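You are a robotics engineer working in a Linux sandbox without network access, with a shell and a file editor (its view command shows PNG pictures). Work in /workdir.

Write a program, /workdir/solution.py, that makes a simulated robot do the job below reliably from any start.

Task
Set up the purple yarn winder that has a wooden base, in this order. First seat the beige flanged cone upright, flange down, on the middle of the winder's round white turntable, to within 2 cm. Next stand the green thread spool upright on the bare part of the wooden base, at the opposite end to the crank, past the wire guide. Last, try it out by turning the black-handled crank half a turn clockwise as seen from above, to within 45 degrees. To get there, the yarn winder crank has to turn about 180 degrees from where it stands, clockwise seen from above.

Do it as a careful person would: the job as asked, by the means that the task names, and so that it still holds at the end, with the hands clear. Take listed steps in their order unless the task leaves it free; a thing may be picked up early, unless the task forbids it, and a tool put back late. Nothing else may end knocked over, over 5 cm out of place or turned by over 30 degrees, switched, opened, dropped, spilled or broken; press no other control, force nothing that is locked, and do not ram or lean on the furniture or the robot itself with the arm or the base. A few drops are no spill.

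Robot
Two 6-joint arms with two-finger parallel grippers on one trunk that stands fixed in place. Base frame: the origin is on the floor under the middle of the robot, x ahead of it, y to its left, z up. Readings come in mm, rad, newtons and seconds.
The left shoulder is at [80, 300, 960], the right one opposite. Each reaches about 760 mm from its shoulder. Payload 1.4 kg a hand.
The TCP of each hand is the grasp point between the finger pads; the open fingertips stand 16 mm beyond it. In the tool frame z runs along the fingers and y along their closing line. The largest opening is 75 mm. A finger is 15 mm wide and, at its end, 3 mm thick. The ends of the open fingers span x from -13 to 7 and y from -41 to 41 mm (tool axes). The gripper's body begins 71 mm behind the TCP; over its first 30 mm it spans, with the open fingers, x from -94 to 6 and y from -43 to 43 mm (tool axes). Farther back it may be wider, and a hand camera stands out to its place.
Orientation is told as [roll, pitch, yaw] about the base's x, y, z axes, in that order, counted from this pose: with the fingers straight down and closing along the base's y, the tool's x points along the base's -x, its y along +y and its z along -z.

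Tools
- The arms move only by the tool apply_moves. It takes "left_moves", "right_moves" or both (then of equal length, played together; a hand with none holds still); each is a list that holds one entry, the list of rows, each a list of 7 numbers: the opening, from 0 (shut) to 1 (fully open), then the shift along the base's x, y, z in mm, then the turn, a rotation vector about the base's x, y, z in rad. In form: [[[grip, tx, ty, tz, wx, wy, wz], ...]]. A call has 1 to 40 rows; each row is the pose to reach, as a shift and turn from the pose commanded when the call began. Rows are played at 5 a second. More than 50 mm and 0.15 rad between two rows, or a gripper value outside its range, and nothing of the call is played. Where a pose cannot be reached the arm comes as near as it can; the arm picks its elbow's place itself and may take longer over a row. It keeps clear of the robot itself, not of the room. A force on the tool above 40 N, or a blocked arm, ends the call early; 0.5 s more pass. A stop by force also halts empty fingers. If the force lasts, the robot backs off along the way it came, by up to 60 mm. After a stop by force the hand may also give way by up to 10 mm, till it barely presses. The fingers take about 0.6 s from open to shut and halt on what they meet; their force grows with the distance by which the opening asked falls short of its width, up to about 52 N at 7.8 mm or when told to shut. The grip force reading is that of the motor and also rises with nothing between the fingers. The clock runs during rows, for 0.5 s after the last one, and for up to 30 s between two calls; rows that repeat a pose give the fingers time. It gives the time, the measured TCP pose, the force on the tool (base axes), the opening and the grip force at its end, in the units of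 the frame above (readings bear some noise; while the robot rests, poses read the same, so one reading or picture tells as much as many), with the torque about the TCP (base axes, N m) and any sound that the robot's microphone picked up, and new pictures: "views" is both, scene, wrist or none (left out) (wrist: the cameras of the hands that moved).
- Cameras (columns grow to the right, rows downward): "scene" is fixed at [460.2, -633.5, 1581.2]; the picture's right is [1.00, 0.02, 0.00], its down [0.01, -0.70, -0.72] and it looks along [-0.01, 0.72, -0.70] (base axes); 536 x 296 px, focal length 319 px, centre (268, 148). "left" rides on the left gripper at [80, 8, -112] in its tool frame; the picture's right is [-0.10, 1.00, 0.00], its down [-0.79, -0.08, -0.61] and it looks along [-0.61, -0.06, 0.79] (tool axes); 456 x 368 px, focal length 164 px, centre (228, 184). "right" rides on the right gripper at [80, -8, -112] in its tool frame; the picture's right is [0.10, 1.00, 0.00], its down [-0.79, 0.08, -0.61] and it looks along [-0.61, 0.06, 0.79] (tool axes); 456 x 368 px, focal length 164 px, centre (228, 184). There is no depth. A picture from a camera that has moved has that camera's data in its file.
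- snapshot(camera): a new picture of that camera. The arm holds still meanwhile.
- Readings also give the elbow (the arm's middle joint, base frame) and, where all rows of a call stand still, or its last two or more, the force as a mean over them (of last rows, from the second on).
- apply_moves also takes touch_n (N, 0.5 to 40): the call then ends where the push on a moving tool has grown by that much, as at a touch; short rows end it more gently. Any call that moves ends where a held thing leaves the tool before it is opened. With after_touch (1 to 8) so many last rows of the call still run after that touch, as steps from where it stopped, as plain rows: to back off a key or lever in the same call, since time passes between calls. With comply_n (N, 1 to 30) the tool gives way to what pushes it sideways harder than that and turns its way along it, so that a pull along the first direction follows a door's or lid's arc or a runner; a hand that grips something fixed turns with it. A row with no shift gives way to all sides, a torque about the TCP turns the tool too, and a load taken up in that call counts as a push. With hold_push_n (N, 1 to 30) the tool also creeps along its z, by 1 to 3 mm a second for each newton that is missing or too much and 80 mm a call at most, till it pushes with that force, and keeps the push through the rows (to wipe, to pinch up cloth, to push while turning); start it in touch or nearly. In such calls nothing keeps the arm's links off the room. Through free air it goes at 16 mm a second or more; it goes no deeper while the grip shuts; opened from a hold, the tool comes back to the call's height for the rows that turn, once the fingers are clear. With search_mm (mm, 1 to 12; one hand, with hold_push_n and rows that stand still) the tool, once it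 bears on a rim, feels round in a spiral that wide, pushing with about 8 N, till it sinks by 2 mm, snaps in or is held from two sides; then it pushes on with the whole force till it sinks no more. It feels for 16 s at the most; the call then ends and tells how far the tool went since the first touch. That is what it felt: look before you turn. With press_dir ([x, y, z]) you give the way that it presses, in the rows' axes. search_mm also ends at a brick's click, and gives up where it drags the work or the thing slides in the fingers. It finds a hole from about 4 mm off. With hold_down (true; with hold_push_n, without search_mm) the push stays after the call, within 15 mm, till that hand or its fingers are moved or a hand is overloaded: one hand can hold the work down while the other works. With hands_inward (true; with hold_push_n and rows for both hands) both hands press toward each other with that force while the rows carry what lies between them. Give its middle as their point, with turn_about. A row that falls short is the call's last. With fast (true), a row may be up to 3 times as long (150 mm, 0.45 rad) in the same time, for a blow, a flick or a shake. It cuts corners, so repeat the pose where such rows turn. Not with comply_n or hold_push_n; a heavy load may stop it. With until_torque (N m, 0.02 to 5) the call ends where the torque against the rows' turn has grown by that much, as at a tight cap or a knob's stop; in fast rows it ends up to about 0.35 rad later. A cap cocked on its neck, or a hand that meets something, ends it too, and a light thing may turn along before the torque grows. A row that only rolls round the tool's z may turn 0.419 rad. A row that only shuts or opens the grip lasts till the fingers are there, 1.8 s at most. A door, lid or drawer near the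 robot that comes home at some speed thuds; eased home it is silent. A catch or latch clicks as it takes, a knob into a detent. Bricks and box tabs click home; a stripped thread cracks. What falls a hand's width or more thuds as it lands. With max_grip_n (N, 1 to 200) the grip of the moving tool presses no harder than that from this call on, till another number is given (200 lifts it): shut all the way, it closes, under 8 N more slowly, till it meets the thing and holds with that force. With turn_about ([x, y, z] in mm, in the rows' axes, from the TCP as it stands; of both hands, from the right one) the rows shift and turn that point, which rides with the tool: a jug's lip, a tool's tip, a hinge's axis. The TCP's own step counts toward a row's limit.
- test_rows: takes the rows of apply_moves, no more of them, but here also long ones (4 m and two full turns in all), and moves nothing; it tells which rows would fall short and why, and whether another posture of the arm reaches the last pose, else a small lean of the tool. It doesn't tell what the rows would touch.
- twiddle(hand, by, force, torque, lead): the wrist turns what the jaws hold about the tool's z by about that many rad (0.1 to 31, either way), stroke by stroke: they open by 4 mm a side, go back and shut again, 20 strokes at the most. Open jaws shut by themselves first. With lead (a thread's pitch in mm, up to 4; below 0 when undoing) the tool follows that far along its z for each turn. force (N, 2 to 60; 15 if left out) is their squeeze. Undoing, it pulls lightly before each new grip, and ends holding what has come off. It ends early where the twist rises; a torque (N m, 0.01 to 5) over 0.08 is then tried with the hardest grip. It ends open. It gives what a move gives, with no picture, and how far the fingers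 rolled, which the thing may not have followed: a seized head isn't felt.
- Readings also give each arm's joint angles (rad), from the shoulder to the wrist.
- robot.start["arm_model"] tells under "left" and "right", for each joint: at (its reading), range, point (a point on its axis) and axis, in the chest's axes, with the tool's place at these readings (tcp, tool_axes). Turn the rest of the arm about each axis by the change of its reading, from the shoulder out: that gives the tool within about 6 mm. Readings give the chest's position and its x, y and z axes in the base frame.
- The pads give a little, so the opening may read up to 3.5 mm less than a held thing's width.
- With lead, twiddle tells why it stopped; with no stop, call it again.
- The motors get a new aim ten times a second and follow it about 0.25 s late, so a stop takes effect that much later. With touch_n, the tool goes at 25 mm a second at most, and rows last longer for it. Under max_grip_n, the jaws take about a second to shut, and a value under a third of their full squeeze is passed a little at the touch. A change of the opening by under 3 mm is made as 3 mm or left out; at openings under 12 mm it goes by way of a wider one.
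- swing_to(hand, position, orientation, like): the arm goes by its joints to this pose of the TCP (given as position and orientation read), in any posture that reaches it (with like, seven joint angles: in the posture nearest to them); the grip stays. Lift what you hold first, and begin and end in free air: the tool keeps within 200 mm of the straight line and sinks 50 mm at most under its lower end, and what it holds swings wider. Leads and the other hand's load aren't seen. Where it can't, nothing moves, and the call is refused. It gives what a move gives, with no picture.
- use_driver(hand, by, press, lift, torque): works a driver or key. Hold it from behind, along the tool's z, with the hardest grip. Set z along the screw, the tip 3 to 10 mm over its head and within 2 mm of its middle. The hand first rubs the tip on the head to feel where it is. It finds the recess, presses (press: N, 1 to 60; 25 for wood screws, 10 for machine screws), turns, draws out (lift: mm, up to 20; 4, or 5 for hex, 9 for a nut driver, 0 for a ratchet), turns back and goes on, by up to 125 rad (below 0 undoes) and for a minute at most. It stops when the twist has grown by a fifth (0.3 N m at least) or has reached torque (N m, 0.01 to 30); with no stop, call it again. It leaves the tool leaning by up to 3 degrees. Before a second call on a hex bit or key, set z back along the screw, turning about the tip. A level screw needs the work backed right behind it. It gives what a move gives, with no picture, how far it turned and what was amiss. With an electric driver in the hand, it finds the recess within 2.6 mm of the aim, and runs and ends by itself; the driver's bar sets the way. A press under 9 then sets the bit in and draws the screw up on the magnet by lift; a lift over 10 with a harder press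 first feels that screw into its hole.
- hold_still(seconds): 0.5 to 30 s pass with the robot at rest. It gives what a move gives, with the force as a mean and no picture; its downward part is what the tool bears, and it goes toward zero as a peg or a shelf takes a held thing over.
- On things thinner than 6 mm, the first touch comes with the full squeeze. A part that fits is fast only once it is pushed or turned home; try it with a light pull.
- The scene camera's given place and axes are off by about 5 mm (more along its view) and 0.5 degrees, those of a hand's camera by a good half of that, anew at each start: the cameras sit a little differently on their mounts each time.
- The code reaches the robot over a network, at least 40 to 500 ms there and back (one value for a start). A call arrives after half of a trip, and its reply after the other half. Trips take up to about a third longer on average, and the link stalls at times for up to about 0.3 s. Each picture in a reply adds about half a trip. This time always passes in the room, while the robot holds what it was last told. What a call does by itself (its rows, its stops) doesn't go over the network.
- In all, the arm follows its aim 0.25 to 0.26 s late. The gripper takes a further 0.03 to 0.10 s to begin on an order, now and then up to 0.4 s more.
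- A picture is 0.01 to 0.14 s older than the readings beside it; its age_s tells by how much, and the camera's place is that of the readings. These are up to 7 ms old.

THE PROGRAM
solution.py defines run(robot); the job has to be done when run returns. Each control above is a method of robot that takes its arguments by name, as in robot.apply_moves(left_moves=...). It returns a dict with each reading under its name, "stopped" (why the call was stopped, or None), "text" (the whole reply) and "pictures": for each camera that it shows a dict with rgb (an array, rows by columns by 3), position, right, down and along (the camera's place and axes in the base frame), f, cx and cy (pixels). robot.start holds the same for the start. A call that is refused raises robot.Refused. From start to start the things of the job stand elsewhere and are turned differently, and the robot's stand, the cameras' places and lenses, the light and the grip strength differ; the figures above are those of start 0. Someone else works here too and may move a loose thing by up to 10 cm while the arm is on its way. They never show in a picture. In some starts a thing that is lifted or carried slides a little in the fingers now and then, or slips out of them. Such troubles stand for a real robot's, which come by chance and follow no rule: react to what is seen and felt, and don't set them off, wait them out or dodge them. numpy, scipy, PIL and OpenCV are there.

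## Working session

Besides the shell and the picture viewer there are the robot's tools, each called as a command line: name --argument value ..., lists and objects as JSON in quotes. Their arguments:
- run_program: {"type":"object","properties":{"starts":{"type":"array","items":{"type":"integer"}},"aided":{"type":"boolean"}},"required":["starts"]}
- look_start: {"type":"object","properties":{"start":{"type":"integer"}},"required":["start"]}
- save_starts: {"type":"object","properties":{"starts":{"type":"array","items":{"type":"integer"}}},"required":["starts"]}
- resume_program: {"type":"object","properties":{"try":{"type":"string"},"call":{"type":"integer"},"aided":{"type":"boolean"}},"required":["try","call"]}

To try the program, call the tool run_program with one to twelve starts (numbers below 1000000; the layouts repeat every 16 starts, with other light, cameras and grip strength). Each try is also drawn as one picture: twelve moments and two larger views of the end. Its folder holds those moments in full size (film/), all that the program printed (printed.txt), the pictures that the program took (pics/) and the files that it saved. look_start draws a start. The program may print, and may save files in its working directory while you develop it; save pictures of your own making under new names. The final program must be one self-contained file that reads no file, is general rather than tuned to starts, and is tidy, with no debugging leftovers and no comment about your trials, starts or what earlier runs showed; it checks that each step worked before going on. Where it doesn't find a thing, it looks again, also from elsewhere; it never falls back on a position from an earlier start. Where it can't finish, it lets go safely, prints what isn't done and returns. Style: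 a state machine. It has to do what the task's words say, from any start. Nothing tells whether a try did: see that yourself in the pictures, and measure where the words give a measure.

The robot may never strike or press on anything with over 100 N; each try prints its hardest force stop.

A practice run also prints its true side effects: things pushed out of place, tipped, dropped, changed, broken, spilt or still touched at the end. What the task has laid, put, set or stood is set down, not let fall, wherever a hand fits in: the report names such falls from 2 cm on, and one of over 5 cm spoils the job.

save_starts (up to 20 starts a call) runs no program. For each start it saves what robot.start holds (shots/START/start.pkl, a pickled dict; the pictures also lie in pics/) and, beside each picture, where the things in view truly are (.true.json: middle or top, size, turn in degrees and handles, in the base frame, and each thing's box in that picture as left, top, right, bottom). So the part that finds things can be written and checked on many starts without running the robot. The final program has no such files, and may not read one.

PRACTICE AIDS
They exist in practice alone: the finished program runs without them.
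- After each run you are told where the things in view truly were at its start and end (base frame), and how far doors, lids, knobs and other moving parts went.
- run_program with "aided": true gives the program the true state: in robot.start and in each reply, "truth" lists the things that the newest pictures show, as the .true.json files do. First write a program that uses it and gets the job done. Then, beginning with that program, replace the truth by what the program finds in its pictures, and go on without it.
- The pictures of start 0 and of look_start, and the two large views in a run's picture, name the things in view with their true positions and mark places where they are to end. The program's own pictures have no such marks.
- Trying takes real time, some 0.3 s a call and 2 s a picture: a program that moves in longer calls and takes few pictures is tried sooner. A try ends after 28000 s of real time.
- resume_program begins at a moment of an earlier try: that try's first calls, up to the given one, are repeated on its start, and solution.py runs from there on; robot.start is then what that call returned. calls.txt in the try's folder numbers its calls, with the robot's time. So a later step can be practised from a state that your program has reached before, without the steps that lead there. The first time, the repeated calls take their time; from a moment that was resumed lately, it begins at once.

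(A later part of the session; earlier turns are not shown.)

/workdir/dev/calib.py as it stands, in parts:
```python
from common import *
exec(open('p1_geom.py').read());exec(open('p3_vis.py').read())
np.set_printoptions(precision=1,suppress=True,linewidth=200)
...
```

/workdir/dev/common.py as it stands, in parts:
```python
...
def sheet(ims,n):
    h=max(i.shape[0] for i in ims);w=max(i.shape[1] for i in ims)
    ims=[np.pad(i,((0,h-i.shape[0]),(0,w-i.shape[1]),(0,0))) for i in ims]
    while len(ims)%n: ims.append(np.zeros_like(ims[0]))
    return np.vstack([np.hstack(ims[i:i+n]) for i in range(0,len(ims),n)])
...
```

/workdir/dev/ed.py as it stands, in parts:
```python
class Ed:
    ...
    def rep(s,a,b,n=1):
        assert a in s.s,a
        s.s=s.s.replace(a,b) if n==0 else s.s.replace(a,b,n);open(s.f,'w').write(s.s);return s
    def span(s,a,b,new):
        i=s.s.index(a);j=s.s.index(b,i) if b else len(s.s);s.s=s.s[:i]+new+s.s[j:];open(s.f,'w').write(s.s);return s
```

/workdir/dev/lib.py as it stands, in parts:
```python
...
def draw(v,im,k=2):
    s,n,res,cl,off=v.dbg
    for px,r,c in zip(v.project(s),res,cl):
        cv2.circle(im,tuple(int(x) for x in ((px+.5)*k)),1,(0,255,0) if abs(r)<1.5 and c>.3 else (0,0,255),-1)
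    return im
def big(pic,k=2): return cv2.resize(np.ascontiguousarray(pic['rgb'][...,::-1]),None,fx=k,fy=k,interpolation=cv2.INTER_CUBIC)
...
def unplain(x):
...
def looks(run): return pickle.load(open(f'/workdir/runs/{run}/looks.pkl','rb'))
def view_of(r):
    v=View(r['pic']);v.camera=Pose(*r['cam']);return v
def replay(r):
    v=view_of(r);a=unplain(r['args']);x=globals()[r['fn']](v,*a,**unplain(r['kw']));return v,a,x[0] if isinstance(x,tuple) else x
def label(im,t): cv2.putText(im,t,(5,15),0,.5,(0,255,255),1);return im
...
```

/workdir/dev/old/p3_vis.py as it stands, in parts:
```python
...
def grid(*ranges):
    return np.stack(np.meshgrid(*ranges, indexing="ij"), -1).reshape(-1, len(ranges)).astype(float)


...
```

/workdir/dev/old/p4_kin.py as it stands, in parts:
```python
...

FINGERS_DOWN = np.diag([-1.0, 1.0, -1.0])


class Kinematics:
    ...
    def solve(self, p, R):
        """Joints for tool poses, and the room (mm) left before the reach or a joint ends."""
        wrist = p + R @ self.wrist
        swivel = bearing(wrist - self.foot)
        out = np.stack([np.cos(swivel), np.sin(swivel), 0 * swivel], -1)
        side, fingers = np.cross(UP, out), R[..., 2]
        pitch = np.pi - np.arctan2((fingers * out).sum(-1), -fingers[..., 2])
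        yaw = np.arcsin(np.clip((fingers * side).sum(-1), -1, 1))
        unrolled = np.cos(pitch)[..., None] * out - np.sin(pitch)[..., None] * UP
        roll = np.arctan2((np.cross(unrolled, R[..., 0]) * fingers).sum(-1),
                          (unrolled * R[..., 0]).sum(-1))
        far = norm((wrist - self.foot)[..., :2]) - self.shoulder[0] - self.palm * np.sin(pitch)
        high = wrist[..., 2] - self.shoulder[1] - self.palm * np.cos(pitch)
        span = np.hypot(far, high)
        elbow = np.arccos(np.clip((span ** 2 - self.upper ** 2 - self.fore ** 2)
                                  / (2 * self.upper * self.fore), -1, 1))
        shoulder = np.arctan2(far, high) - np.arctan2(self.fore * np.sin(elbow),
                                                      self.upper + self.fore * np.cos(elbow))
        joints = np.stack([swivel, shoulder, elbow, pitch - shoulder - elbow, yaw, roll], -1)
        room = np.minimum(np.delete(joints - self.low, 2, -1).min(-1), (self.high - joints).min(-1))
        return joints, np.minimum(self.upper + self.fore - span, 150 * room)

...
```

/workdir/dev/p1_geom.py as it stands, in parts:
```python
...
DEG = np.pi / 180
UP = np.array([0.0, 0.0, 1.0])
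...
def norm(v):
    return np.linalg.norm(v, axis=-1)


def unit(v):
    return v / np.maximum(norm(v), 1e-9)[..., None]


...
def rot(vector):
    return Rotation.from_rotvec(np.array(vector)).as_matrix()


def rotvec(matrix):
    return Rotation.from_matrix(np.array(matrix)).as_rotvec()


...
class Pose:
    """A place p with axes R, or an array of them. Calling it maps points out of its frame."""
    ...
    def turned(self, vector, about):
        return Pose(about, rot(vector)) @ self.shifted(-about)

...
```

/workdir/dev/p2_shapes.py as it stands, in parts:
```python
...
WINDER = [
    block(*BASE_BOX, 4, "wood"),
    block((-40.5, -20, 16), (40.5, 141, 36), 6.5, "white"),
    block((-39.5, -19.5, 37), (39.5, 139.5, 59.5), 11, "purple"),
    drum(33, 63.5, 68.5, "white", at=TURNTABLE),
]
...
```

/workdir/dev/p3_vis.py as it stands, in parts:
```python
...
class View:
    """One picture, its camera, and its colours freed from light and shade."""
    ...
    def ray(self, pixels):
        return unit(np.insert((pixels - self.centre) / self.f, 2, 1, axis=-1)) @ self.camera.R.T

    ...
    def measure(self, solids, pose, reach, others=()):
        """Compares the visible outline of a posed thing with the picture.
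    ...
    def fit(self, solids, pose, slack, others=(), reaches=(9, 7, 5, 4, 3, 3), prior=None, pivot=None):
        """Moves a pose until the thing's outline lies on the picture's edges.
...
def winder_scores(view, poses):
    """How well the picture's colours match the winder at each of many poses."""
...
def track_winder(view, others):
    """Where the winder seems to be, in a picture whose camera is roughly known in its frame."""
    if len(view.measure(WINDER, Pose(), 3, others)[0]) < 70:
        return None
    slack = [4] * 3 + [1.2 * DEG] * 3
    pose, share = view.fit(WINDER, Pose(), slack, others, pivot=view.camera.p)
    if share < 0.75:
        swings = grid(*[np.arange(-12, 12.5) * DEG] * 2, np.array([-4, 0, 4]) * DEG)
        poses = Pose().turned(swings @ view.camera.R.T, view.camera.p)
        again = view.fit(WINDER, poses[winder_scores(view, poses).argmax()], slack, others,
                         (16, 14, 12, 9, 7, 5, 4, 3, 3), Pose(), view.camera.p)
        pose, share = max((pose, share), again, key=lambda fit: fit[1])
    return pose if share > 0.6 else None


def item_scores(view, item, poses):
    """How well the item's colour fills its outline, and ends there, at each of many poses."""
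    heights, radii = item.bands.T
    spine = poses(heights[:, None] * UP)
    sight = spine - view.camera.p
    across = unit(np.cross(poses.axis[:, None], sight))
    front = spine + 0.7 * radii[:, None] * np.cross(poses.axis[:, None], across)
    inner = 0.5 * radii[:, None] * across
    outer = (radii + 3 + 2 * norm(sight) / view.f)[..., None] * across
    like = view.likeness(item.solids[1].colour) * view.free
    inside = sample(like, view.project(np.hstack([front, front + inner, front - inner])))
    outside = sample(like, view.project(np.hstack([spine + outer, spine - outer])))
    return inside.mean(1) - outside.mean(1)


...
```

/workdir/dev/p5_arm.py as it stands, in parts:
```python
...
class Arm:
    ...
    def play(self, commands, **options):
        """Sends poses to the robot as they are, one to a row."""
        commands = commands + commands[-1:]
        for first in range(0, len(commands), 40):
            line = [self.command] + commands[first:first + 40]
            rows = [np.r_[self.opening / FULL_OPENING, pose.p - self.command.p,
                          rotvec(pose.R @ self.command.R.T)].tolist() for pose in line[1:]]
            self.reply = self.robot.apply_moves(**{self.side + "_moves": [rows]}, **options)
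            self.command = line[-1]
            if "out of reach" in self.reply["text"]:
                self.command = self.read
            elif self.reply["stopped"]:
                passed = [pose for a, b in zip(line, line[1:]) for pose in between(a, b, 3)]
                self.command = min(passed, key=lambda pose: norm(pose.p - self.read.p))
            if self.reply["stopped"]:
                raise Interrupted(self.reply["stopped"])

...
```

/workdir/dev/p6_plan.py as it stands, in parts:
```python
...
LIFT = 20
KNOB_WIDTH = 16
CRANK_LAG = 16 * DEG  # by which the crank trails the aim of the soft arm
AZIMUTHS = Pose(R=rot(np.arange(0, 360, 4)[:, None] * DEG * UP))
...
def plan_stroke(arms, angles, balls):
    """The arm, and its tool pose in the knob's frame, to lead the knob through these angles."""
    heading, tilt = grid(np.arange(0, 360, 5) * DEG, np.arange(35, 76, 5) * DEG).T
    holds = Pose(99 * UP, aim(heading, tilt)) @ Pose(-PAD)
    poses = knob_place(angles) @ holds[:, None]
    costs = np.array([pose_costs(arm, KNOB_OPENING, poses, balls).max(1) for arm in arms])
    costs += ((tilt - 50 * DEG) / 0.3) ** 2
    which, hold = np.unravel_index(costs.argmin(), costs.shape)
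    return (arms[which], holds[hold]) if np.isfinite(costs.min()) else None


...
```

```bash
cd /workdir/runs && awk '/^SET_DOWN/{f=1} f' 012_start8/dbg.txt | sed -n '10,60p' | cut -c1-200
```

```text
    #27 46.7 right rows8 at [ -97.  -255.6  122.5] h16 t41 w49.9 F[0.9, -0.5, -1.2]  
    #28 track_winder  (array([-1.3, -3. , -1.8]), array([-0.1, -0.1, -0. ])) share=0.95 
    #28 find_item cone [ -57.2 -243.5    4.6] merit=1.45 share=0.98 
  -> CHOOSE [ -57. -243.    0.]t0 [  50. -280.   -0.]t0 cr-1 TRUE [ -53. -240.    0.]t0 [  49. -281.    0.]t0 cr-0.0 W[653. 130. 877.]
CHOOSE
    #29 52.6 right rows20 at [-326.9 -522.5  186.7] h-23 t46 w49.9 F[-0.5, 1.1, -0.5]  
    #30 55.9 left rows12 at [-257.6   96.9  177.7] h-20 t46 w74.9 F[-0.4, 0.0, -1.8]  
    #31 track_winder  (array([ 8.4, -3.8, -4.2]), array([-1.7, -0.2, -0.2])) tip_share=0.82 share=0.96 
  -> APPROACH [ -57. -243.    0.]t0 [  50. -280.   -0.]t0 cr-1 TRUE [ -53. -240.    0.]t0 [  49. -281.    0.]t0 cr-0.0 W[653. 130. 877.]
APPROACH
    #32 60.7 left rows16 at [-128.7 -147.3  126.3] h-36 t55 w65.9 F[-1.7, 1.5, -0.3]  
    #33 track_winder  (array([1.3, 0.4, 0.3]), array([-0.4, -0. , -0.1])) share=0.84 
    #34 63.0 left rows5 at [ -94.7 -211.1  109.7] h-40 t58 w65.9 F[-6.7, 6.0, -2.0]  
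    #35 track_winder  (array([-0.6, -1.5,  0.7]), array([ 0.2, -0.1,  0.2])) share=0.97 
    #35 find_item cone [ -53.7 -239.6    1.1] merit=1.25 share=0.88 
  -> GRASP [ -54. -240.    0.]t0 [  50. -280.   -0.]t0 cr-1 TRUE [ -53. -240.    0.]t0 [  49. -281.    0.]t0 cr-0.0 W[653. 130. 877.]
GRASP
    #36 66.1 left rows8 at [ -56.2 -238.4   48.6] h-40 t60 w65.9 F[-7.7, 4.8, -0.9]  
    #37 track_winder  (array([ -2.6,   7.6, -13.7]), array([-0.7,  4.4, -3.2])) share=0.63 
    #37 find_item cone None merit=0.65 share=0.32 
    #38 68.6 left rows6 at [ -89.  -212.   116.3] h-35 t63 w65.9 F[5.0, -2.9, -0.3]  
  -> CHOOSE None [  50. -280.   -0.]t0 cr-1 TRUE [ -53. -240.    0.]t0 [  49. -281.    0.]t0 cr-0.0 W[653. 130. 877.]
CHOOSE
  -> SEARCH None [  50. -280.   -0.]t0 cr-1 TRUE [ -53. -240.    0.]t0 [  49. -281.    0.]t0 cr-0.0 W[653. 130. 877.]
SEARCH
    #39 find_item cone [ -51.6 -240.    -0.3] merit=1.40 share=0.17 
  -> CHOOSE [ -52. -240.   -0.]t0 [  50. -280.   -0.]t0 cr-1 TRUE [ -53. -240.    0.]t0 [  49. -281.    0.]t0 cr-0.0 W[653. 130. 877.]
CHOOSE
  -> APPROACH [ -52. -240.   -0.]t0 [  50. -280.   -0.]t0 cr-1 TRUE [ -53. -240.    0.]t0 [  49. -281.    0.]t0 cr-0.0 W[653. 130. 877.]
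APPROACH
    #40 71.0 left rows3 at [ -91.4 -211.5  106.6] h-36 t60 w65.9 F[-8.4, 6.6, -1.2]  
    #41 track_winder  (array([ 2.9, -3.1, 13.3]), array([ 0.6, -4. ,  2.8])) share=0.80 
    #41 find_item cone [ -52.  -240.2   -0.2] merit=1.35 share=0.40 
  -> GRASP [ -52. -240.    0.]t0 [  50. -280.   -0.]t0 cr-1 TRUE [ -53. -240.    0.]t0 [  49. -281.    0.]t0 cr-0.0 W[653. 130. 877.]
GRASP
    #42 73.9 left rows7 at [ -55.5 -240.2   49.2] h-40 t60 w65.9 F[-8.7, 6.2, -0.8]  
    #43 track_winder  None share=0.51 
    #43 find_item cone [ -51.9 -240.1    0.7] merit=1.33 share=0.29 
    #44 75.6 left rows2 at [ -54.1 -239.8   49.9] h-40 t60 w65.9 F[-7.7, 4.6, -0.8]  
    #45 76.8 left rows2 at [ -55.  -240.1   49.2] h-40 t60 w65.9 F[-5.8, 4.5, -0.5]  
    #46 80.8 left rows2 at [ -55.  -239.5   48.5] h-40 t60 w25.4 F[-9.7, 6.6, -0.7]  
  -> CARRY [ -52. -240.    0.]t0 [  50. -280.   -0.]t0 cr-1 TRUE [ -54. -242.    0.]t0 [  49. -281.    0.]t0 cr-0.0 W[653. 130. 877.]
CARRY
    #47 82.3 left rows4 at [ -54.7 -239.5   68. ] h-40 t60 w25.4 F[-7.2, 5.0, -0.9]  
    #48 track_winder  None hold_share=0.94 share=0.40 hold [-2.4  2.5 47.9] tilt58 foot [ -50.8 -243.    20.3]
    #49 86.1 left rows12 at [ 12.  -50.2 153.5] h-37 t58 w25.4 F[7.2, -2.3, 1.8]  
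    #50 track_winder  (array([-2.8, -0. , -1. ]), array([ 0.3, -1.3,  0.7])) hold_share=0.94 share=0.92 hold [-2.4  2.6 47.7] tilt58 foot [ 14.3 -52.4 105.7]
    #51 88.5 left rows6 at [ -4.   16.3 129. ] h-36 t57 w25.4 F[7.2, -2.1, 1.5]  
  -> SET_DOWN [ -52. -240.    0.]t0 [  50. -280.   -0.]t0 cr-1 TRUE [-5. 14. 82.]t3 [  49. -281.    0.]t0 cr-0.0 W[653. 130. 877.]
SET_DOWN
    #52 track_winder  (array([2.8, 0.1, 0.5]), array([ 0.4,  0.1, -0.4])) hold_share=0.90 share=0.78 hold [-1.8  2.4 47.9] tilt57 foot [-2.5 14.5 81.1]
```

```bash
cd /workdir/dev && cat lib.py common.py t_looks.py ed.py
```

```text
from common import *
import glob
for f in sorted(glob.glob('/workdir/dev/p[0-9]_*.py')): exec(compile(open(f).read(),f,'exec'))
np.set_printoptions(precision=1,suppress=True,linewidth=200)
def wpose(T):
    a=np.array(T["yarn winder's yarn stand_top"]['top']);b=np.array(T['yarn winder crank']['pivot']);c=np.array(T['yarn winder spindle_top']['top'])
    yaw=bearing(b-a)-np.pi/2;R=rot(UP*yaw);p=(a+b+c-R[:,1]*15)/3;p[2]=a[2]-16
    return Pose(p,R)
def tool(r,h): return Pose(r[h+'_position'],Rotation.from_euler('xyz',r[h+'_orientation']).as_matrix()@np.diag([-1.,1,-1]))
def draw(v,im,k=2):
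    s,n,res,cl,off=v.dbg
    for px,r,c in zip(v.project(s),res,cl):
        cv2.circle(im,tuple(int(x) for x in ((px+.5)*k)),1,(0,255,0) if abs(r)<1.5 and c>.3 else (0,0,255),-1)
    return im
def big(pic,k=2): return cv2.resize(np.ascontiguousarray(pic['rgb'][...,::-1]),None,fx=k,fy=k,interpolation=cv2.INTER_CUBIC)
ITEMS={i.name:i for i in make_items()}
_SC={}
def unplain(x):
    if isinstance(x,tuple) and len(x) and isinstance(x[0],str):
        if x[0]=='Pose': return Pose(x[1],x[2])
        if x[0]=='Item': return ITEMS[x[1]]
        k=(x[1].tobytes(),x[2])
        if k not in _SC:_SC[k]=Solid(x[1],x[2])
        return _SC[k]
    if isinstance(x,list): return [unplain(y) for y in x]
    if isinstance(x,dict): return {k:unplain(y) for k,y in x.items()}
    return x
def looks(run): return pickle.load(open(f'/workdir/runs/{run}/looks.pkl','rb'))
def view_of(r):
    v=View(r['pic']);v.camera=Pose(*r['cam']);return v
def replay(r):
    v=view_of(r);a=unplain(r['args']);x=globals()[r['fn']](v,*a,**unplain(r['kw']));return v,a,x[0] if isinstance(x,tuple) else x
def label(im,t): cv2.putText(im,t,(5,15),0,.5,(0,255,255),1);return im
def true_item(r,name):
    T=r['truth'];n,h={'cone':('yarn cone',35),'spool':('thread spool',28)}[name]
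    return wpose(T).inv(np.array(T[n]['centre']))-UP*h
import json,pickle,numpy as np,cv2,os
def truth(s):
    T={}
    for c in ['scene','left','right']:
        for t in json.load(open(f'/workdir/shots/{s}/pics/000_{c}.true.json'))['things']:
            T[t['name']+('_top' if 'top' in t else '')]=t
    return T
def tdict(l):
    return {t['name']+('_top' if 'top' in t else ''):t for t in l}
def start(s): return pickle.load(open(f'/workdir/shots/{s}/start.pkl','rb'))
def proj(p,X):
    d=np.asarray(X,float)-p['position']
    z=d@p['along']
    return np.stack([p['cx']+p['f']*(d@p['right'])/z,p['cy']+p['f']*(d@p['down'])/z],-1)
def sheet(ims,n):
    h=max(i.shape[0] for i in ims);w=max(i.shape[1] for i in ims)
    ims=[np.pad(i,((0,h-i.shape[0]),(0,w-i.shape[1]),(0,0))) for i in ims]
    while len(ims)%n: ims.append(np.zeros_like(ims[0]))
    return np.vstack([np.hstack(ims[i:i+n]) for i in range(0,len(ims),n)])
def crop(rgb,c,r,k):
    M=np.array([[k,0,k*(r-c[0]+.5)-.5],[0,k,k*(r-c[1]+.5)-.5]],float)
    return cv2.warpAffine(np.ascontiguousarray(rgb[...,::-1]),M,(int(2*r*k),int(2*r*k)),flags=cv2.INTER_CUBIC)
from lib import *
from multiprocessing import Pool
import sys
def one(run):
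    out=[];k=Counter()
    for r in looks(run):
        key=r['fn']+(r['args'][0][1] if r['fn']=='find_item' else '')+('S' if r['pic']['rgb'].shape[0]<300 else '')
        k[key]+=1
        if k[key]>(20 if key=='track_winder' else 6) or r['fn']=='find_winder': continue
        v,a,res=replay(r);old=unplain(r['res'])
        if r['fn']=='track_winder':
            val=v.fit(WINDER,res,[1e-3]*6,a[0],reaches=(3,))[1] if res else 0;q=v.camera([0,0,140])
        else: val=(v.merit if r['fn']=='find_item' else v.share) if res else 0;q=np.zeros(3)
        out.append((key,run,r['n'],val,norm(res(q)-old(q)) if res and old else -1 if res else -2 if old else -3))
    return out
runs=[p.split('/')[-2] for pat in sys.argv[1:] for p in sorted(glob.glob(f'/workdir/runs/{pat}*/looks.pkl'))]
R=sum(Pool(2).map(one,runs),[])
np.set_printoptions(precision=2)
for key in sorted({r[0] for r in R}):
    X=np.array([r[3:] for r in R if r[0]==key]);ok=X[:,0]>0
    print(key,len(X),'val',np.percentile(X[ok,0],[0,10,50,90]),'moved',np.percentile(X[X[:,1]>=0,1],[50,90,100]),'gained',(X[:,1]==-1).sum(),'lost',[r[1:3] for r in R if r[0]==key and r[4]==-2][:8],'never',(X[:,1]==-3).sum())
class Ed:
    def __init__(s,f): s.f='/workdir/dev/'+f;s.s=open(s.f).read()
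    def rep(s,a,b,n=1):
        assert a in s.s,a
        s.s=s.s.replace(a,b) if n==0 else s.s.replace(a,b,n);open(s.f,'w').write(s.s);return s
    def span(s,a,b,new):
        i=s.s.index(a);j=s.s.index(b,i) if b else len(s.s);s.s=s.s[:i]+new+s.s[j:];open(s.f,'w').write(s.s);return s
```

```bash
cd /workdir/dev && cat > z.py <<'E'
from lib import *
ims=[]
for run,ns,fn in (('012_start1',(43,45),'find_item'),('012_start8',(37,43),'track_winder')):
    for r in looks(run):
        if r['n'] in ns and r['fn']==fn:
            v,a,res=replay(r)
            if fn=='find_item': v.fit(a[0].solids,res,[1e-3]*6,a[3],(3,))
            elif res: v.fit(WINDER,res,[1e-3]*6,a[0],(3,))
            ims.append(label(draw(v,big(r['pic'],1.5),1.5),f"{run} {r['n']}"))
            print(run,r['n'],v.camera.p,v.camera.axis)
cv2.imwrite('v.png',sheet(ims,2))
E
python3 z.py
```

```text
012_start1 43 [ -87.  -406.3   70.3] [1.  0.1 0.3]
012_start1 45 [ -37.4 -413.2   24.7] [1.  0.1 0.2]
012_start8 37 [-151.  -149.9   34.3] [ 0.7 -0.7  0.1]
012_start8 43 [-149.9 -151.3   34.9] [ 0.7 -0.7  0.1]
```

View /workdir/dev/v.png

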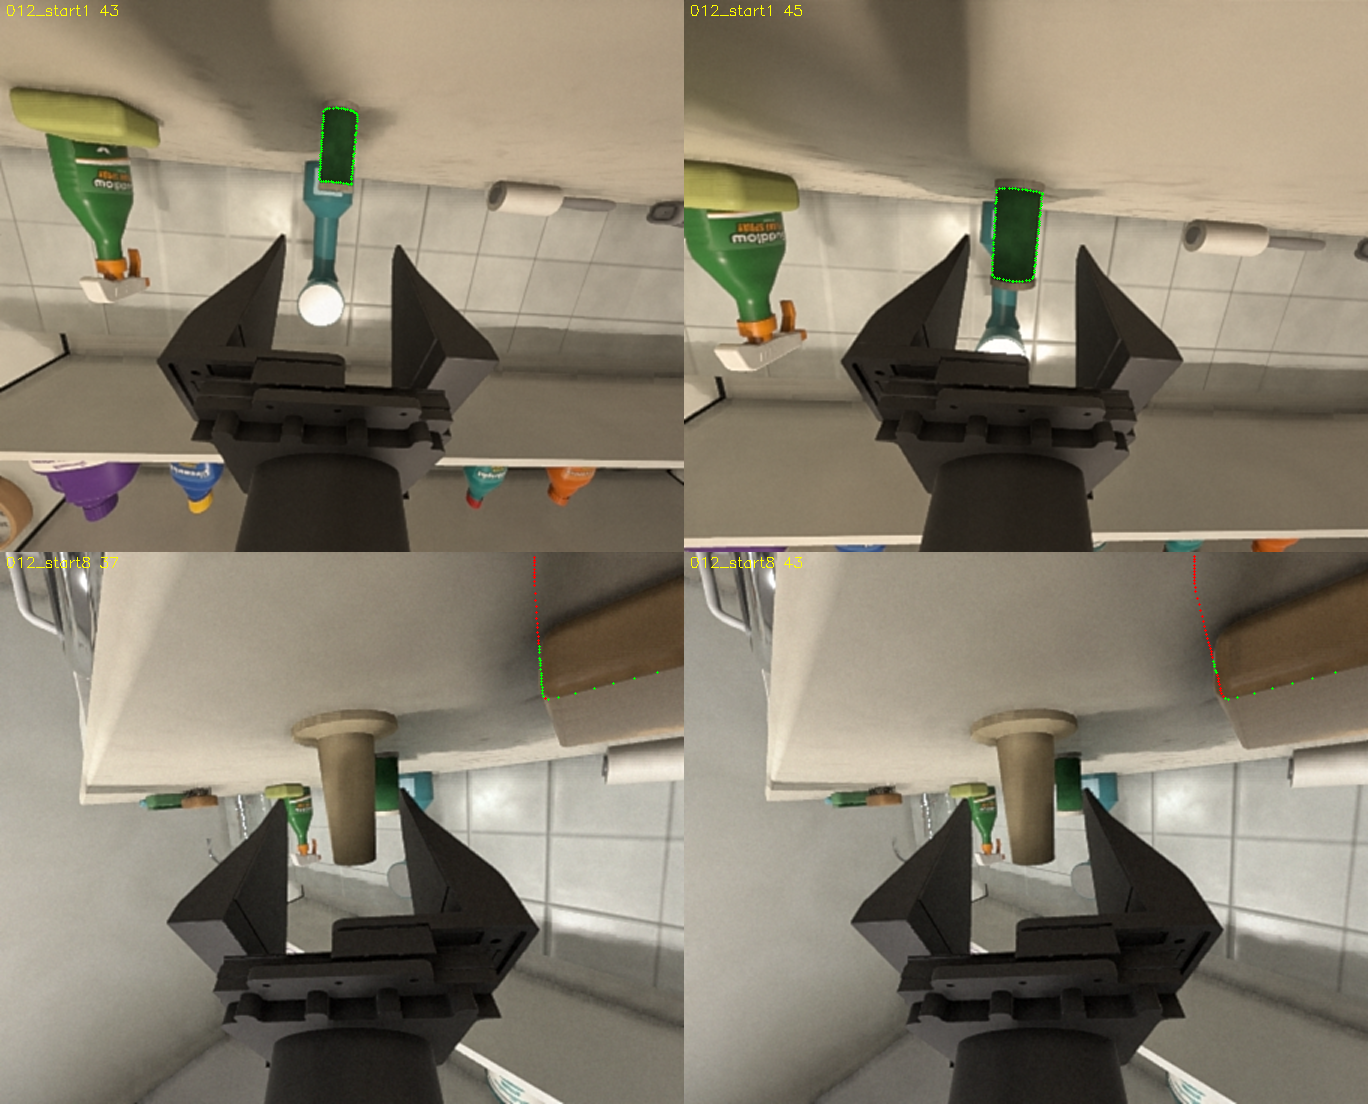

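```bash
cd /workdir/dev && cat > z.py <<'E'
from lib import *
from scipy.optimize import least_squares
def rel(r1,r2):
    v1,v2=View(r1['pic']),View(r2['pic'])
    s=cv2.SIFT_create(contrastThreshold=0.015)
    g=[cv2.cvtColor(big(r['pic'],2),cv2.COLOR_BGR2GRAY) for r in (r1,r2)]
    m=[cv2.erode((x>55).astype(np.uint8),np.ones((15,15))) for x in g]
    (k1,d1),(k2,d2)=[s.detectAndCompute(x,y) for x,y in zip(g,m)]
    M=[a for a,b in cv2.BFMatcher().knnMatch(d1,d2,k=2) if a.distance<.75*b.distance]
    p1=np.array([k1[a.queryIdx].pt for a in M])/2-.25;p2=np.array([k2[a.trainIdx].pt for a in M])/2-.25
    ok=norm(p1-p2)>1;p1,p2=p1[ok],p2[ok]
    a,b=v1.ray(p1),v2.ray(p2);t=v2.camera.p-v1.camera.p
    def f(x):
        n=unit(np.cross(t+x[3:],a));return np.r_[(n*(b@rot(x[:3]).T)).sum(1)*164,x[3:]/10]
    best=min((least_squares(f,np.r_[np.random.randn(3)*.04,0,0,0],loss='cauchy',f_scale=.5) for _ in range(30)),key=lambda s:s.cost)
    print(r1['n'],r2['n'],len(a),(abs(f(best.x))<.7).sum()-3,best.x[:3]/DEG,best.x[3:],'t',t)
L={r['n']:r for r in looks('012_start1')}
for a,b in ((41,43),(43,45),(45,48),(48,50),(50,52),(64,66)): rel(L[a],L[b])
E
python3 z.py; grep -n -E '^(42|44|46|49|51)\b' ../runs/012_start1/calls.txt | cut -c1-300; awk '/^SET_DOWN/{f=1} f' ../runs/012_start1/dbg.txt | grep -n -A45 '#9[0-9] .*rows[89] at' | tail -48 | cut -c1-190
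```

```text
41 43 168 97 [-0.2  1.4 -0.5] [-0.2 -1.4  0. ] t [ 75.1 -11.  -24. ]
43 45 95 56 [0.6 1.2 1.6] [0.8 0.3 0.9] t [ 49.7  -5.1 -45.3]
45 48 79 49 [-0.2 -0.  -0.8] [ 0.6 -4.3  0.1] t [-54.4  -7.3  58.2]
48 50 286 227 [-0.2  0.1 -0.6] [ 0.8 -1.7  1.7] t [13.7  7.1 -4.1]
50 52 87 53 [0.3 0.6 1.2] [0.1 9.1 0.4] t [ 40.8  -0.4 -53.3]
64 66 122 66 [1.1 1.  2.2] [2.3 1.7 2.1] t [ 36.9   1.4 -47.7]
42:42 81.8 s apply_moves
44:44 84.8 s apply_moves
46:46 87.4 s apply_moves
49:49 90.6 s apply_moves
51:51 93.7 s apply_moves
159:    #91 145.1 right rows9 at [  93.2 -409.    52.4] h-1 t66 w66.1 F[-1.0, -0.4, 8.0]  
160-    #92 track_winder  None 
161-    #92 find_item spool [ 105.3 -410.8   10.5] merit=1.41 share=0.48 
162-    #93 147.1 right rows4 at [  92.4 -408.3   46.2] h0 t67 w66.1 F[2.4, 1.2, -1.0]  
163-    #94 148.2 right rows2 at [  93.5 -413.2   65.8] h-0 t68 w66.1 F[-14.6, 0.0, -0.9]  
164-    #95 149.3 right rows2 at [  93.3 -411.4   51.8] h0 t68 w66.1 F[5.2, 0.5, 0.0]  
165-    #96 150.4 right rows2 at [  92.5 -410.5   48.7] h0 t68 w66.1 F[-5.4, -0.4, -0.6]  
166-    #97 154.3 right rows2 at [  93.4 -410.8   52.8] h0 t68 w26.2 F[6.9, 0.4, 0.5]  
167-  -> CARRY [ 0. 16. 68.]t0 [ 105. -411.    0.]t0 cr-1 TRUE [ 0. 15. 68.]t0 [ 110. -404.    1.]t1 cr-0.1 W[665. 140. 874.]
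168-CARRY
169-    #98 155.6 right rows3 at [  93.8 -413.    76.4] h-0 t68 w26.2 F[-3.8, 0.3, 1.8]  
170-    #99 track_winder  None hold_share=0.95 share=0.95 hold [-14.7  -0.1  52.3] tilt67 foot [ 109.8 -412.7   24.5]
171-    #100 159.4 right rows13 at [  14.4 -195.1   85.9] h21 t67 w26.2 F[7.3, 2.6, -1.0]  
172-    #101 track_winder  (array([ 0.1,  3.4, -6.1]), array([ 0.1, -0. ,  0.5])) hold_share=0.96 share=0.92 hold [-15.3  -0.1  57.8] tilt66 foot [  29.4 -188.6   28.4]
173-    #102 162.0 right rows7 at [ -13.2 -121.3   90.5] h28 t67 w26.2 F[0.6, 0.9, 2.4]  
174-  -> SET_DOWN [ 0. 16. 68.]t0 [ 105. -411.    0.]t0 cr-1 TRUE [ 0. 15. 68.]t0 [  -0. -116.   33.]t0 cr-0.1 W[665. 140. 874.]
175-SET_DOWN
176-    #103 track_winder  (array([-2.9,  0.9, -0.1]), array([ 0.2,  0.2, -0.3])) hold_share=0.96 share=0.87 hold [-14.4  -0.1  57.9] tilt65 foot [   1.4 -113.    33.3]
177-    #104 164.0 right rows4 at [ -13.1 -120.5   81.4] h32 t65 w26.2 F[-7.6, -3.3, -0.8]  
178-    #105 track_winder  (array([ 2. , -1.9, -1.6]), array([ 0.4, -0.2, -0.1])) hold_share=0.96 share=0.87 hold [-13.9  -0.2  58. ] tilt64 foot [  -0.8 -112.8   23.6]
179-    #106 165.9 right rows4 at [ -14.8 -118.3   75.1] h32 t65 w26.2 F[0.7, 1.2, 1.7]  
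180-    #107 167.0 right rows2 at [ -15.1 -117.7   75.5] h32 t65 w26.2 F[-3.8, -1.8, -0.5]  
181-    #108 168.3 right rows2 at [ -15.1 -117.7   75.6] h32 t65 w50.2 F[2.2, 1.2, 0.9]  
182-    #109 170.6 right rows8 at [ -56.8 -142.4  128.2] h32 t65 w50.2 F[5.5, 3.6, 0.7]  
183-    #110 track_winder  (array([ 0. , -1.3, -1.8]), array([-0.1, -0.4,  0.1])) share=0.92 
184-    #110 find_item spool [  -1.9 -110.5   15.2] merit=1.46 share=0.94 
185-  -> CHOOSE [ 0. 16. 68.]t0 [  -2. -110.   16.]t0 cr-1 TRUE [ 0. 15. 68.]t0 [  -6. -114.   16.]t0 cr-0.1 W[665. 140. 874.]
186-CHOOSE
187-  -> FACE_CRANK [ 0. 16. 68.]t0 [  -2. -110.   16.]t0 cr-1 TRUE [ 0. 15. 68.]t0 [  -6. -114.   16.]t0 cr-0.1 W[665. 140. 874.]
188-FACE_CRANK
189-    #111 177.3 right rows26 at [-316.9 -547.1  198.2] h-21 t49 w50.2 F[1.9, 1.2, -2.2]  
190-    #112 180.6 left rows12 at [-283.    82.8  180.1] h-17 t45 w50.2 F[-1.3, 0.9, -1.1]  
191-    #113 track_winder  (array([-0.2, -1.7, -3.7]), array([-0.7, -0.1, -0.1])) share=0.95 
192-    #114 183.2 left rows7 at [-170.   101.5  165. ] h-10 t50 w44.5 F[-3.5, 0.1, -1.0]  
193-    #115 track_winder  (array([ 0. , -0.2, -0.9]), array([-0.2, -0.4,  0.5])) share=0.94 
194-    #116 185.3 left rows5 at [-93.7 112.5 156. ] h-5 t55 w44.5 F[-7.1, 1.0, -1.9]  
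195-    #117 track_winder  (array([-0.1, -1.1, -0.5]), array([-0.1, -0.4,  0. ])) share=0.94 
196-    #117 find_knob  [-44.7 110.6  -0.3] share=0.95 
197-  -> TURN_CRANK [ 0. 16. 68.]t0 [  -2. -110.   16.]t0 cr1 TRUE [ 0. 15. 68.]t0 [  -6. -114.   16.]t0 cr-0.1 W[665. 140. 874.]
198-TURN_CRANK
199-    #118 188.2 left rows8 at [-50.4 111.   95.7] h-5 t54 w44.5 F[-5.5, 0.5, -1.0]  
200-    #119 track_winder  (array([ 1.2, -0.1,  1.8]), array([0.1, 0.2, 0.1])) share=0.88 
201-    #119 find_knob  [-46.7 110.7  -0.1] share=0.90 
202-    #120 189.7 left rows2 at [-49.2 110.7  95.1] h-5 t55 w44.5 F[-3.2, -0.2, 0.0]  
203-    #121 190.8 left rows2 at [-46.8 110.5  98.4] h-5 t55 w44.5 F[-5.0, 0.1, -1.4]  
204-    #122 191.9 left rows2 at [-46.7 110.3  99.6] h-5 t55 w44.5 F[0.2, -1.0, 0.7]  
```

```bash
cd /workdir/runs && for s in 7 8; do awk '/^TURN_CRANK/{f=1} f' 012_start$s/dbg.txt | grep -v -E 'rows2 .*w4[0-9]' | sed -E 's/array//g; s/ +/ /g; s/\] *t0 \[[^]]*\]t0 cr/ cr/g' | cut -c1-150; done
```

```text
TURN_CRANK
 #92 165.3 left rows8 at [-49.9 110.9 89.8] h-10 t49 w43.9 F[-3.8, 0.2, -0.1] 
 #93 track_winder (([ 1.3, 0.6, -2.8]), ([-0.1, -0.7, -0.1])) share=0.89 
 #93 find_knob [-44. 110.5 0.6] share=0.92 
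 #96 172.1 left rows2 at [-45. 109.7 96.7] h-10 t51 w15.8 F[0.9, -0.7, -0.1] 
 #97 175.7 left rows11 at [-14.3 147.3 97.3] h-12 t50 w14.6 F[-8.4, 0.6, -0.3] 
 #98 176.9 left rows2 at [-14.5 145.8 97.6] h-13 t50 w15.0 F[-0.1, -0.3, 1.8] 
 #100 180.8 left rows8 at [-54.7 156.3 163.3] h-12 t50 w43.9 F[0.0, -0.6, -2.1] 
 #101 track_winder (([6.2, 6.1, 2.6]), ([ 0.6, -0.1, -1.5])) share=0.91 
 #101 find_knob [-28.6 144.3 -1.6] share=0.95 
 -> TURN_CRANK [ 3. 15. 68. cr50 TRUE [-1. 13. 68. cr48.2 W[610. 84. 883.]
TURN_CRANK
 #102 183.8 left rows7 at [-32. 144.3 96.5] h-10 t50 w43.9 F[0.1, -0.5, 2.4] 
 #103 track_winder (([ 1.2, -1.3, -2.5]), ([-0.2, -0.2, -0.2])) share=0.91 
 #103 find_knob [-27.9 143.9 0. ] share=0.86 
 #106 189.9 left rows2 at [-31.3 143.2 96.8] h-10 t50 w22.3 F[-1.5, 0.8, 0.0] 
 #107 191.8 left rows11 at [ -2.7 151.3 94.9] h-11 t50 w15.0 F[-3.2, -0.2, 0.6] stopped in row 6 (left hand): the held thing left the tool; the comman
RECOVER
 #108 193.5 left rows2 at [ -3.3 148.7 95.4] h-12 t50 w13.4 F[1.1, 0.1, 1.2] 
 #110 197.3 left rows8 at [-43.3 157.6 160.3] h-12 t50 w44.5 F[2.0, -0.3, -1.5] 
 -> CHOOSE [ 3. 15. 68. cr50 TRUE [-2. 14. 68. cr60.8 W[611. 84. 883.]
CHOOSE
 -> FACE_CRANK [ 3. 15. 68. cr50 TRUE [-2. 14. 68. cr60.8 W[611. 84. 883.]
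FACE_CRANK
 #111 198.9 left rows3 at [-73.5 147. 164.8] h-11 t50 w44.5 F[4.7, 0.6, 2.3] 
 #112 track_winder (([0.2, 1.4, 2.6]), ([ 0.1, 0.4, -0.2])) share=0.93 
 #112 find_knob [-21.3 150. -1.5] share=0.95 
 -> TURN_CRANK [ 3. 15. 68. cr62 TRUE [-2. 14. 68. cr60.8 W[611. 84. 883.]
TURN_CRANK
 #113 202.2 left rows8 at [-25.2 146. 96.3] h-11 t49 w44.5 F[-5.5, -0.8, -1.7] 
 #114 track_winder (([ 1.8, 1.9, -1.3]), ([-0.1, -0.2, 0.2])) share=0.94 
 #114 find_knob [-20.2 149.9 -0.2] share=0.86 
 #119 211.5 left rows2 at [-23.4 148.6 97.7] h-11 t50 w16.0 F[-1.4, 0.2, 0.1] 
 #120 215.0 left rows11 at [ 31.8 142. 97.8] h-10 t50 w15.0 F[-3.5, 1.2, 1.4] 
 #121 216.2 left rows2 at [ 31.7 142.2 98. ] h-10 t50 w15.0 F[-3.6, 0.6, -1.8] 
 #123 220.1 left rows8 at [ -9.8 144.9 161.4] h-10 t49 w44.0 F[3.7, -0.2, -0.4] 
 #124 track_winder (([-0.8, -1.6, 1.7]), ([-0.1, 0.4, -0.5])) share=0.90 
 #124 find_knob [ 24.7 147.8 -0.7] share=0.95 
 -> TURN_CRANK [ 3. 15. 68. cr123 TRUE [ 0. 18. 68. cr124.3 W[611. 84. 883.]
TURN_CRANK
 #125 223.1 left rows7 at [ 20.1 142.6 97.5] h-11 t49 w44.0 F[-2.2, -0.8, 0.6] 
 #126 track_winder (([ 0.7, 2. , -0.7]), ([ 0.1, -0.2, 0.2])) share=0.91 
 #126 find_knob [ 25.9 147.6 -0.4] share=0.86 
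 #130 231.1 left rows2 at [ 22.2 145.3 98.8] h-11 t50 w15.8 F[-1.4, 0.8, 0.0] 
 #131 234.2 left rows11 at [ 43.8 111.6 98.6] h-7 t50 w15.8 F[-4.2, 4.9, 0.5] 
 #132 235.4 left rows2 at [ 44.3 112.4 98.8] h-7 t50 w15.6 F[0.7, 1.9, 0.9] 
 #134 239.3 left rows8 at [ 2. 109.3 165.8] h-8 t51 w43.7 F[7.0, -1.5, 0.9] 
 #135 track_winder (([-4.2, -3.1, 1.4]), ([-0.4, 0.1, 0.1])) share=0.84 
 #135 find_knob [ 44.8 118. -0.9] share=0.85 
 -> CHOOSE [ 3. 15. 68. cr170 TRUE [ 2. 15. 68. cr170.0 W[611. 84. 883.]
CHOOSE
 -> REVIEW [ 3. 15. 68. cr170 TRUE [ 2. 15. 68. cr170.0 W[611. 84. 883.]
REVIEW
 #136 244.7 left rows18 at [-232.6 334.5 175.4] h20 t45 w43.7 F[1.9, -0.3, 2.6] 
 -> DONE [ 3. 15. 68. cr170 TRUE [ 2. 15. 68. cr170.0 W[611. 84. 883.]
TURN_CRANK
 #95 160.6 left rows8 at [-48.9 110.9 95.2] h-5 t50 w44.5 F[-4.6, -0.4, 0.5] 
 #96 track_winder (([ 0.8, -0.1, -1.5]), ([-0.1, -0.4, -0.1])) share=0.93 
 #96 find_knob [-44.7 110.6 0.2] share=0.96 
 #101 169.4 left rows2 at [-48.2 111.1 91.4] h-5 t50 w16.0 F[-0.1, -1.1, -0.3] 
 #102 172.4 left rows11 at [-25.5 136.8 93. ] h-10 t47 w17.9 F[-2.9, -1.8, 2.1] 
 #103 173.5 left rows2 at [-26.2 135.4 92.9] h-11 t47 w17.6 F[-2.0, -2.3, -0.8] 
 #105 177.2 left rows8 at [-64.7 146.1 159.4] h-9 t47 w43.7 F[2.3, 0.1, -1.6] 
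 #106 track_winder (([13.8, 11.2, 2.1]), ([ 0.6, -0.3, -2.5])) share=0.94 
 #106 find_knob [-39.9 128.8 -1.7] share=0.95 
 -> TURN_CRANK [ 0. 15. 68. cr25 TRUE [-0. 15. 68. cr23.0 W[662. 135. 877.]
TURN_CRANK
 #107 180.1 left rows7 at [-43.6 132.1 98.3] h-5 t50 w43.7 F[0.1, 0.3, 1.1] 
 #108 track_winder (([ 2.5, -0.6, -2.4]), ([-0.5, -0.2, -0.6])) share=0.93 
 #108 find_knob [-39.5 127.8 0. ] share=0.88 
 #111 185.9 left rows2 at [-42.8 131.3 98.2] h-5 t50 w16.0 F[-1.0, 0.8, 0.5] 
 #112 189.3 left rows11 at [ -1.2 153.8 96.8] h-5 t48 w14.4 F[-6.0, 0.0, 0.1] 
 #113 190.5 left rows2 at [ -1.1 153.2 97.3] h-5 t48 w14.4 F[3.5, 0.8, 2.7] 
 #115 194.3 left rows8 at [-40.3 157.6 161.5] h-5 t48 w44.5 F[2.2, -0.1, -0.2] 
 #116 track_winder (([0.1, 2.2, 3.6]), ([0.2, 0.7, 0.3])) share=0.87 
 #116 find_knob [-11.9 153.8 -1.6] share=0.95 
 -> TURN_CRANK [ 0. 15. 68. cr75 TRUE [-0. 15. 68. cr73.1 W[662. 135. 877.]
TURN_CRANK
 #117 197.1 left rows7 at [-15.9 152.4 97.5] h-5 t50 w44.5 F[0.9, -0.2, 2.2] 
 #118 track_winder (([ 0.5, -0.3, -0.4]), ([-0.2, 0.3, -0.1])) share=0.90 
 #118 find_knob [-11.5 153.4 -0.5] share=0.84 
 #121 203.5 left rows2 at [-14.9 152.4 98.6] h-5 t50 w16.0 F[2.2, 0.2, 1.9] 
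 #122 206.5 left rows11 at [ 35.1 136.3 98.9] h-4 t50 w15.6 F[1.2, 0.9, -0.3] 
 #123 207.7 left rows2 at [ 35.2 136.9 99. ] h-4 t50 w15.6 F[2.3, 0.2, 1.8] 
 #125 211.5 left rows8 at [ -6.5 140. 159. ] h-4 t49 w44.5 F[4.9, -0.3, 0.5] 
 #126 track_winder (([-1.7, -3.4, 1.2]), ([ 0.1, -0.2, -0.2])) share=0.85 
 #126 find_knob [ 30.9 142.9 -1.1] share=0.92 
 -> TURN_CRANK [ 0. 15. 68. cr133 TRUE [-0. 15. 68. cr134.2 W[662. 135. 877.]
TURN_CRANK
 #127 214.2 left rows7 at [ 27.7 142.3 100.3] h-5 t50 w44.5 F[-2.5, 0.2, -0.1] 
 #128 track_winder (([ 1.3, 1.3, -0.9]), ([ 0.3, -0.1, -0. ])) share=0.87 
 #128 find_knob [ 31.6 143.1 -0.1] share=0.85 
 #133 223.1 left rows2 at [ 30. 143.2 98.1] h-5 t50 w16.0 F[5.7, -0.5, 2.1] 
 #134 226.1 left rows11 at [ 43.2 116.8 98.3] h-2 t50 w16.0 F[-8.7, 3.9, -1.1] 
 #135 227.2 left rows2 at [ 43.7 118. 98.5] h-2 t50 w16.0 F[8.3, 0.4, 3.7] 
 #137 230.9 left rows8 at [ 2.4 118.4 163.5] h-2 t50 w44.1 F[7.7, 0.2, 3.1] 
 #138 track_winder (([-3.5, -1.5, 1. ]), ([-0.5, 0. , 0.1])) share=0.82 
 #138 find_knob [ 44.1 122.2 -0.8] share=0.84 
 -> CHOOSE [ 0. 15. 68. cr165 TRUE [-0. 14. 68. cr164.3 W[662. 135. 877.]
CHOOSE
 -> REVIEW [ 0. 15. 68. cr165 TRUE [-0. 14. 68. cr164.3 W[662. 135. 877.]
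REVIEW
 #139 236.1 left rows18 at [-280.9 298.4 181.4] h20 t45 w44.1 F[2.6, -0.8, 2.0] 
 -> DONE [ 0. 15. 68. cr165 TRUE [-0. 14. 68. cr164.3 W[662. 135. 877.]
```

```bash
cd /workdir/dev && cat > z.py <<'E'
from lib import *
from multiprocessing import Pool
def one(run):
    o=[]
    for r in looks(run):
        if r['fn']=='track_winder':
            v=view_of(r);a=unplain(r['args']);res=unplain(r['res'])
            n=len(v.measure(WINDER,Pose(),3,a[0])[0])
            if res:
                sh=v.fit(WINDER,res,[1e-3]*6,a[0],(3,))[1]
                o.append((run,r['n'],n,round(sh,2),round(norm(res(v.camera.p)-v.camera.p),1),round(norm(rotvec(res.R))/DEG,1),round(v.camera.p[2])))
            elif n>=70: o.append((run,r['n'],n,0,0,0,round(v.camera.p[2])))
    return o
runs=[p.split('/')[-2] for pat in ('006','011','012') for p in sorted(glob.glob(f'/workdir/runs/{pat}*/looks.pkl'))]
R=sum(Pool(2).map(one,runs),[])
print(len(R))
for r in R:
    if r[3]<.78 or r[5]>2.5 or r[2]<110: print(*r)
print(np.percentile([r[2] for r in R],[5,25,50,75]))
E
python3 z.py
```

```text
268
006_start0 5 187 0.92 5.5 3.2 217
006_start0 11 90 0 0 0 86
006_start0 15 93 0.89 1.0 0.3 100
006_start0 32 90 0.87 6.0 0.9 120
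006_start0 34 90 0 0 0 54
006_start0 38 90 0 0 0 73
006_start0 59 286 0 0 0 42
011_start1 6 175 0.96 7.6 5.9 199
011_start1 37 90 0.92 3.8 0.7 111
011_start1 39 90 0 0 0 49
011_start1 44 90 0.6 1.9 0.3 66
011_start4 6 210 0.94 11.5 2.6 190
011_start4 8 87 0.97 5.5 0.7 180
011_start4 10 85 0.97 0.9 0.3 171
011_start4 30 90 0.97 0.9 0.9 139
012_start1 6 175 0.95 7.5 5.9 199
012_start1 15 156 0.74 3.6 0.8 115
012_start1 17 89 0.97 1.8 0.5 92
012_start1 19 90 0 0 0 36
012_start1 24 90 0.86 5.0 0.5 55
012_start1 31 167 0.75 1.7 0.1 114
012_start1 41 90 0.92 1.2 0.5 95
012_start7 6 210 0.95 2.5 5.8 187
012_start7 10 103 0.94 0.6 0.3 150
012_start7 14 90 0.97 0.6 0.3 84
012_start7 19 90 0.97 0.4 0.1 100
012_start7 34 209 0.95 5.8 3.5 189
012_start7 38 90 0.89 1.6 0.4 103
012_start7 40 90 0 0 0 63
012_start7 46 90 0.71 2.1 0.8 84
012_start7 62 170 0.94 5.4 3.0 189
012_start8 35 89 0.97 1.7 0.3 100
012_start8 37 90 0.63 15.9 5.5 34
012_start8 41 89 0.8 14.0 5.0 92
012_start8 43 90 0 0 0 35
012_start8 48 89 0 0 0 55
012_start8 50 92 0.93 3.0 1.5 145
012_start8 56 162 0.77 0.3 0.2 112
012_start8 106 217 0.94 17.9 2.6 174
012_start9 32 90 0.97 0.4 0.1 94
012_start9 58 219 0.73 2.3 0.4 80
012_start9 69 194 0.92 18.5 7.6 80
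012_start9 77 110 0.75 9.4 3.5 132
012_start9 89 85 0.83 4.9 2.3 131
[ 90. 169. 184. 214.]
```

```bash
cd /workdir/dev && grep -h -o -E '(stopped|out of reach|row [0-9]+)[^"]{0,160}' ../runs/*/printed.txt | sort | uniq -c | sort -rn | head; python3 - <<'E'
from ed import Ed
Ed('p3_vis.py').span('''    if len(view.measure(WINDER, Pose(), 3, others)[0]) < 70:''','''def item_scores''','''    shown = len(view.measure(WINDER, Pose(), 3, others)[0])
    if shown < 70:
        return None
    slack = [4] * 3 + [1.2 * DEG] * 3
    pose, share = view.fit(WINDER, Pose(), slack, others, pivot=view.camera.p)
    if share < 0.8:
        swings = grid(*[np.arange(-12, 12.5) * DEG] * 2, np.array([-4, 0, 4]) * DEG)
        poses = Pose().turned(swings @ view.camera.R.T, view.camera.p)
        again = view.fit(WINDER, poses[winder_scores(view, poses).argmax()], slack, others,
                         (16, 14, 12, 9, 7, 5, 4, 3, 3), Pose(), view.camera.p)
        pose, share = max((pose, share), again, key=lambda fit: fit[1])
    return pose if share > (0.66 if shown > 130 else 0.8) else None


''')
Ed('p4_kin.py').rep('''/ (2 * self.upper * self.fore), -1, 1))''','''/ (2 * self.upper * self.fore), -1, np.cos(LEAST_BEND)))''').rep('''FINGERS_DOWN = np.diag([-1.0, 1.0, -1.0])
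''','''FINGERS_DOWN = np.diag([-1.0, 1.0, -1.0])
LEAST_BEND = 0.14  # of the elbow
''')
Ed('p5_arm.py').rep('''if "out of reach" in self.reply["text"]:''','''if "commanded pose is now the measured one" in self.reply["text"]:''')
Ed('p6_plan.py').rep('Pose(99 * UP','Pose(KNOB_GRIP_HEIGHT * UP').rep('KNOB_WIDTH = 16\n','KNOB_WIDTH, KNOB_GRIP_HEIGHT = 16, 105\n')
E
grep -rh -i "out of reach" ../runs/*/printed.txt ../runs/*/*.txt 2>/dev/null | head -3 | cut -c1-400; grep -rl "out of reach" ../runs ../dev 2>/dev/null | head
```

```text
      2 stopped in row 8 (right hand): the force on the tool changed by as much as was asked; the commanded pose now lies on the row's line, as far along as the tool got
      2 stopped in row 4 (right hand): the force on the tool changed by as much as was asked; the commanded pose now lies on the row's line, as far along as the tool got
      1 stopped in row 6 (left hand): the held thing left the tool; the commanded pose is now the measured one
      1 out of reach, approached as far as the arm can: row 4 (row 4: joint 4 at its end (1 is at the shoulder); short by 17.0 mm and 0.0 rad)
right hand out of reach, approached as far as the arm can: row 4 (row 4: joint 4 at its end (1 is at the shoulder); short by 17.0 mm and 0.0 rad)
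right hand out of reach, approached as far as the arm can: row 4 (row 4: joint 4 at its end (1 is at the shoulder); short by 17.0 mm and 0.0 rad)
../runs/007_start1/solution.py
../runs/004_start5/solution.py
../runs/012_start7/solution.py
../runs/002_start0/printed.txt
../runs/002_start0/log.pkl
../runs/004_start1/solution.py
../runs/012_start9/solution.py
../runs/011_start1/solution.py
../runs/006_start0/solution.py
../runs/012_start1/solution.py
```

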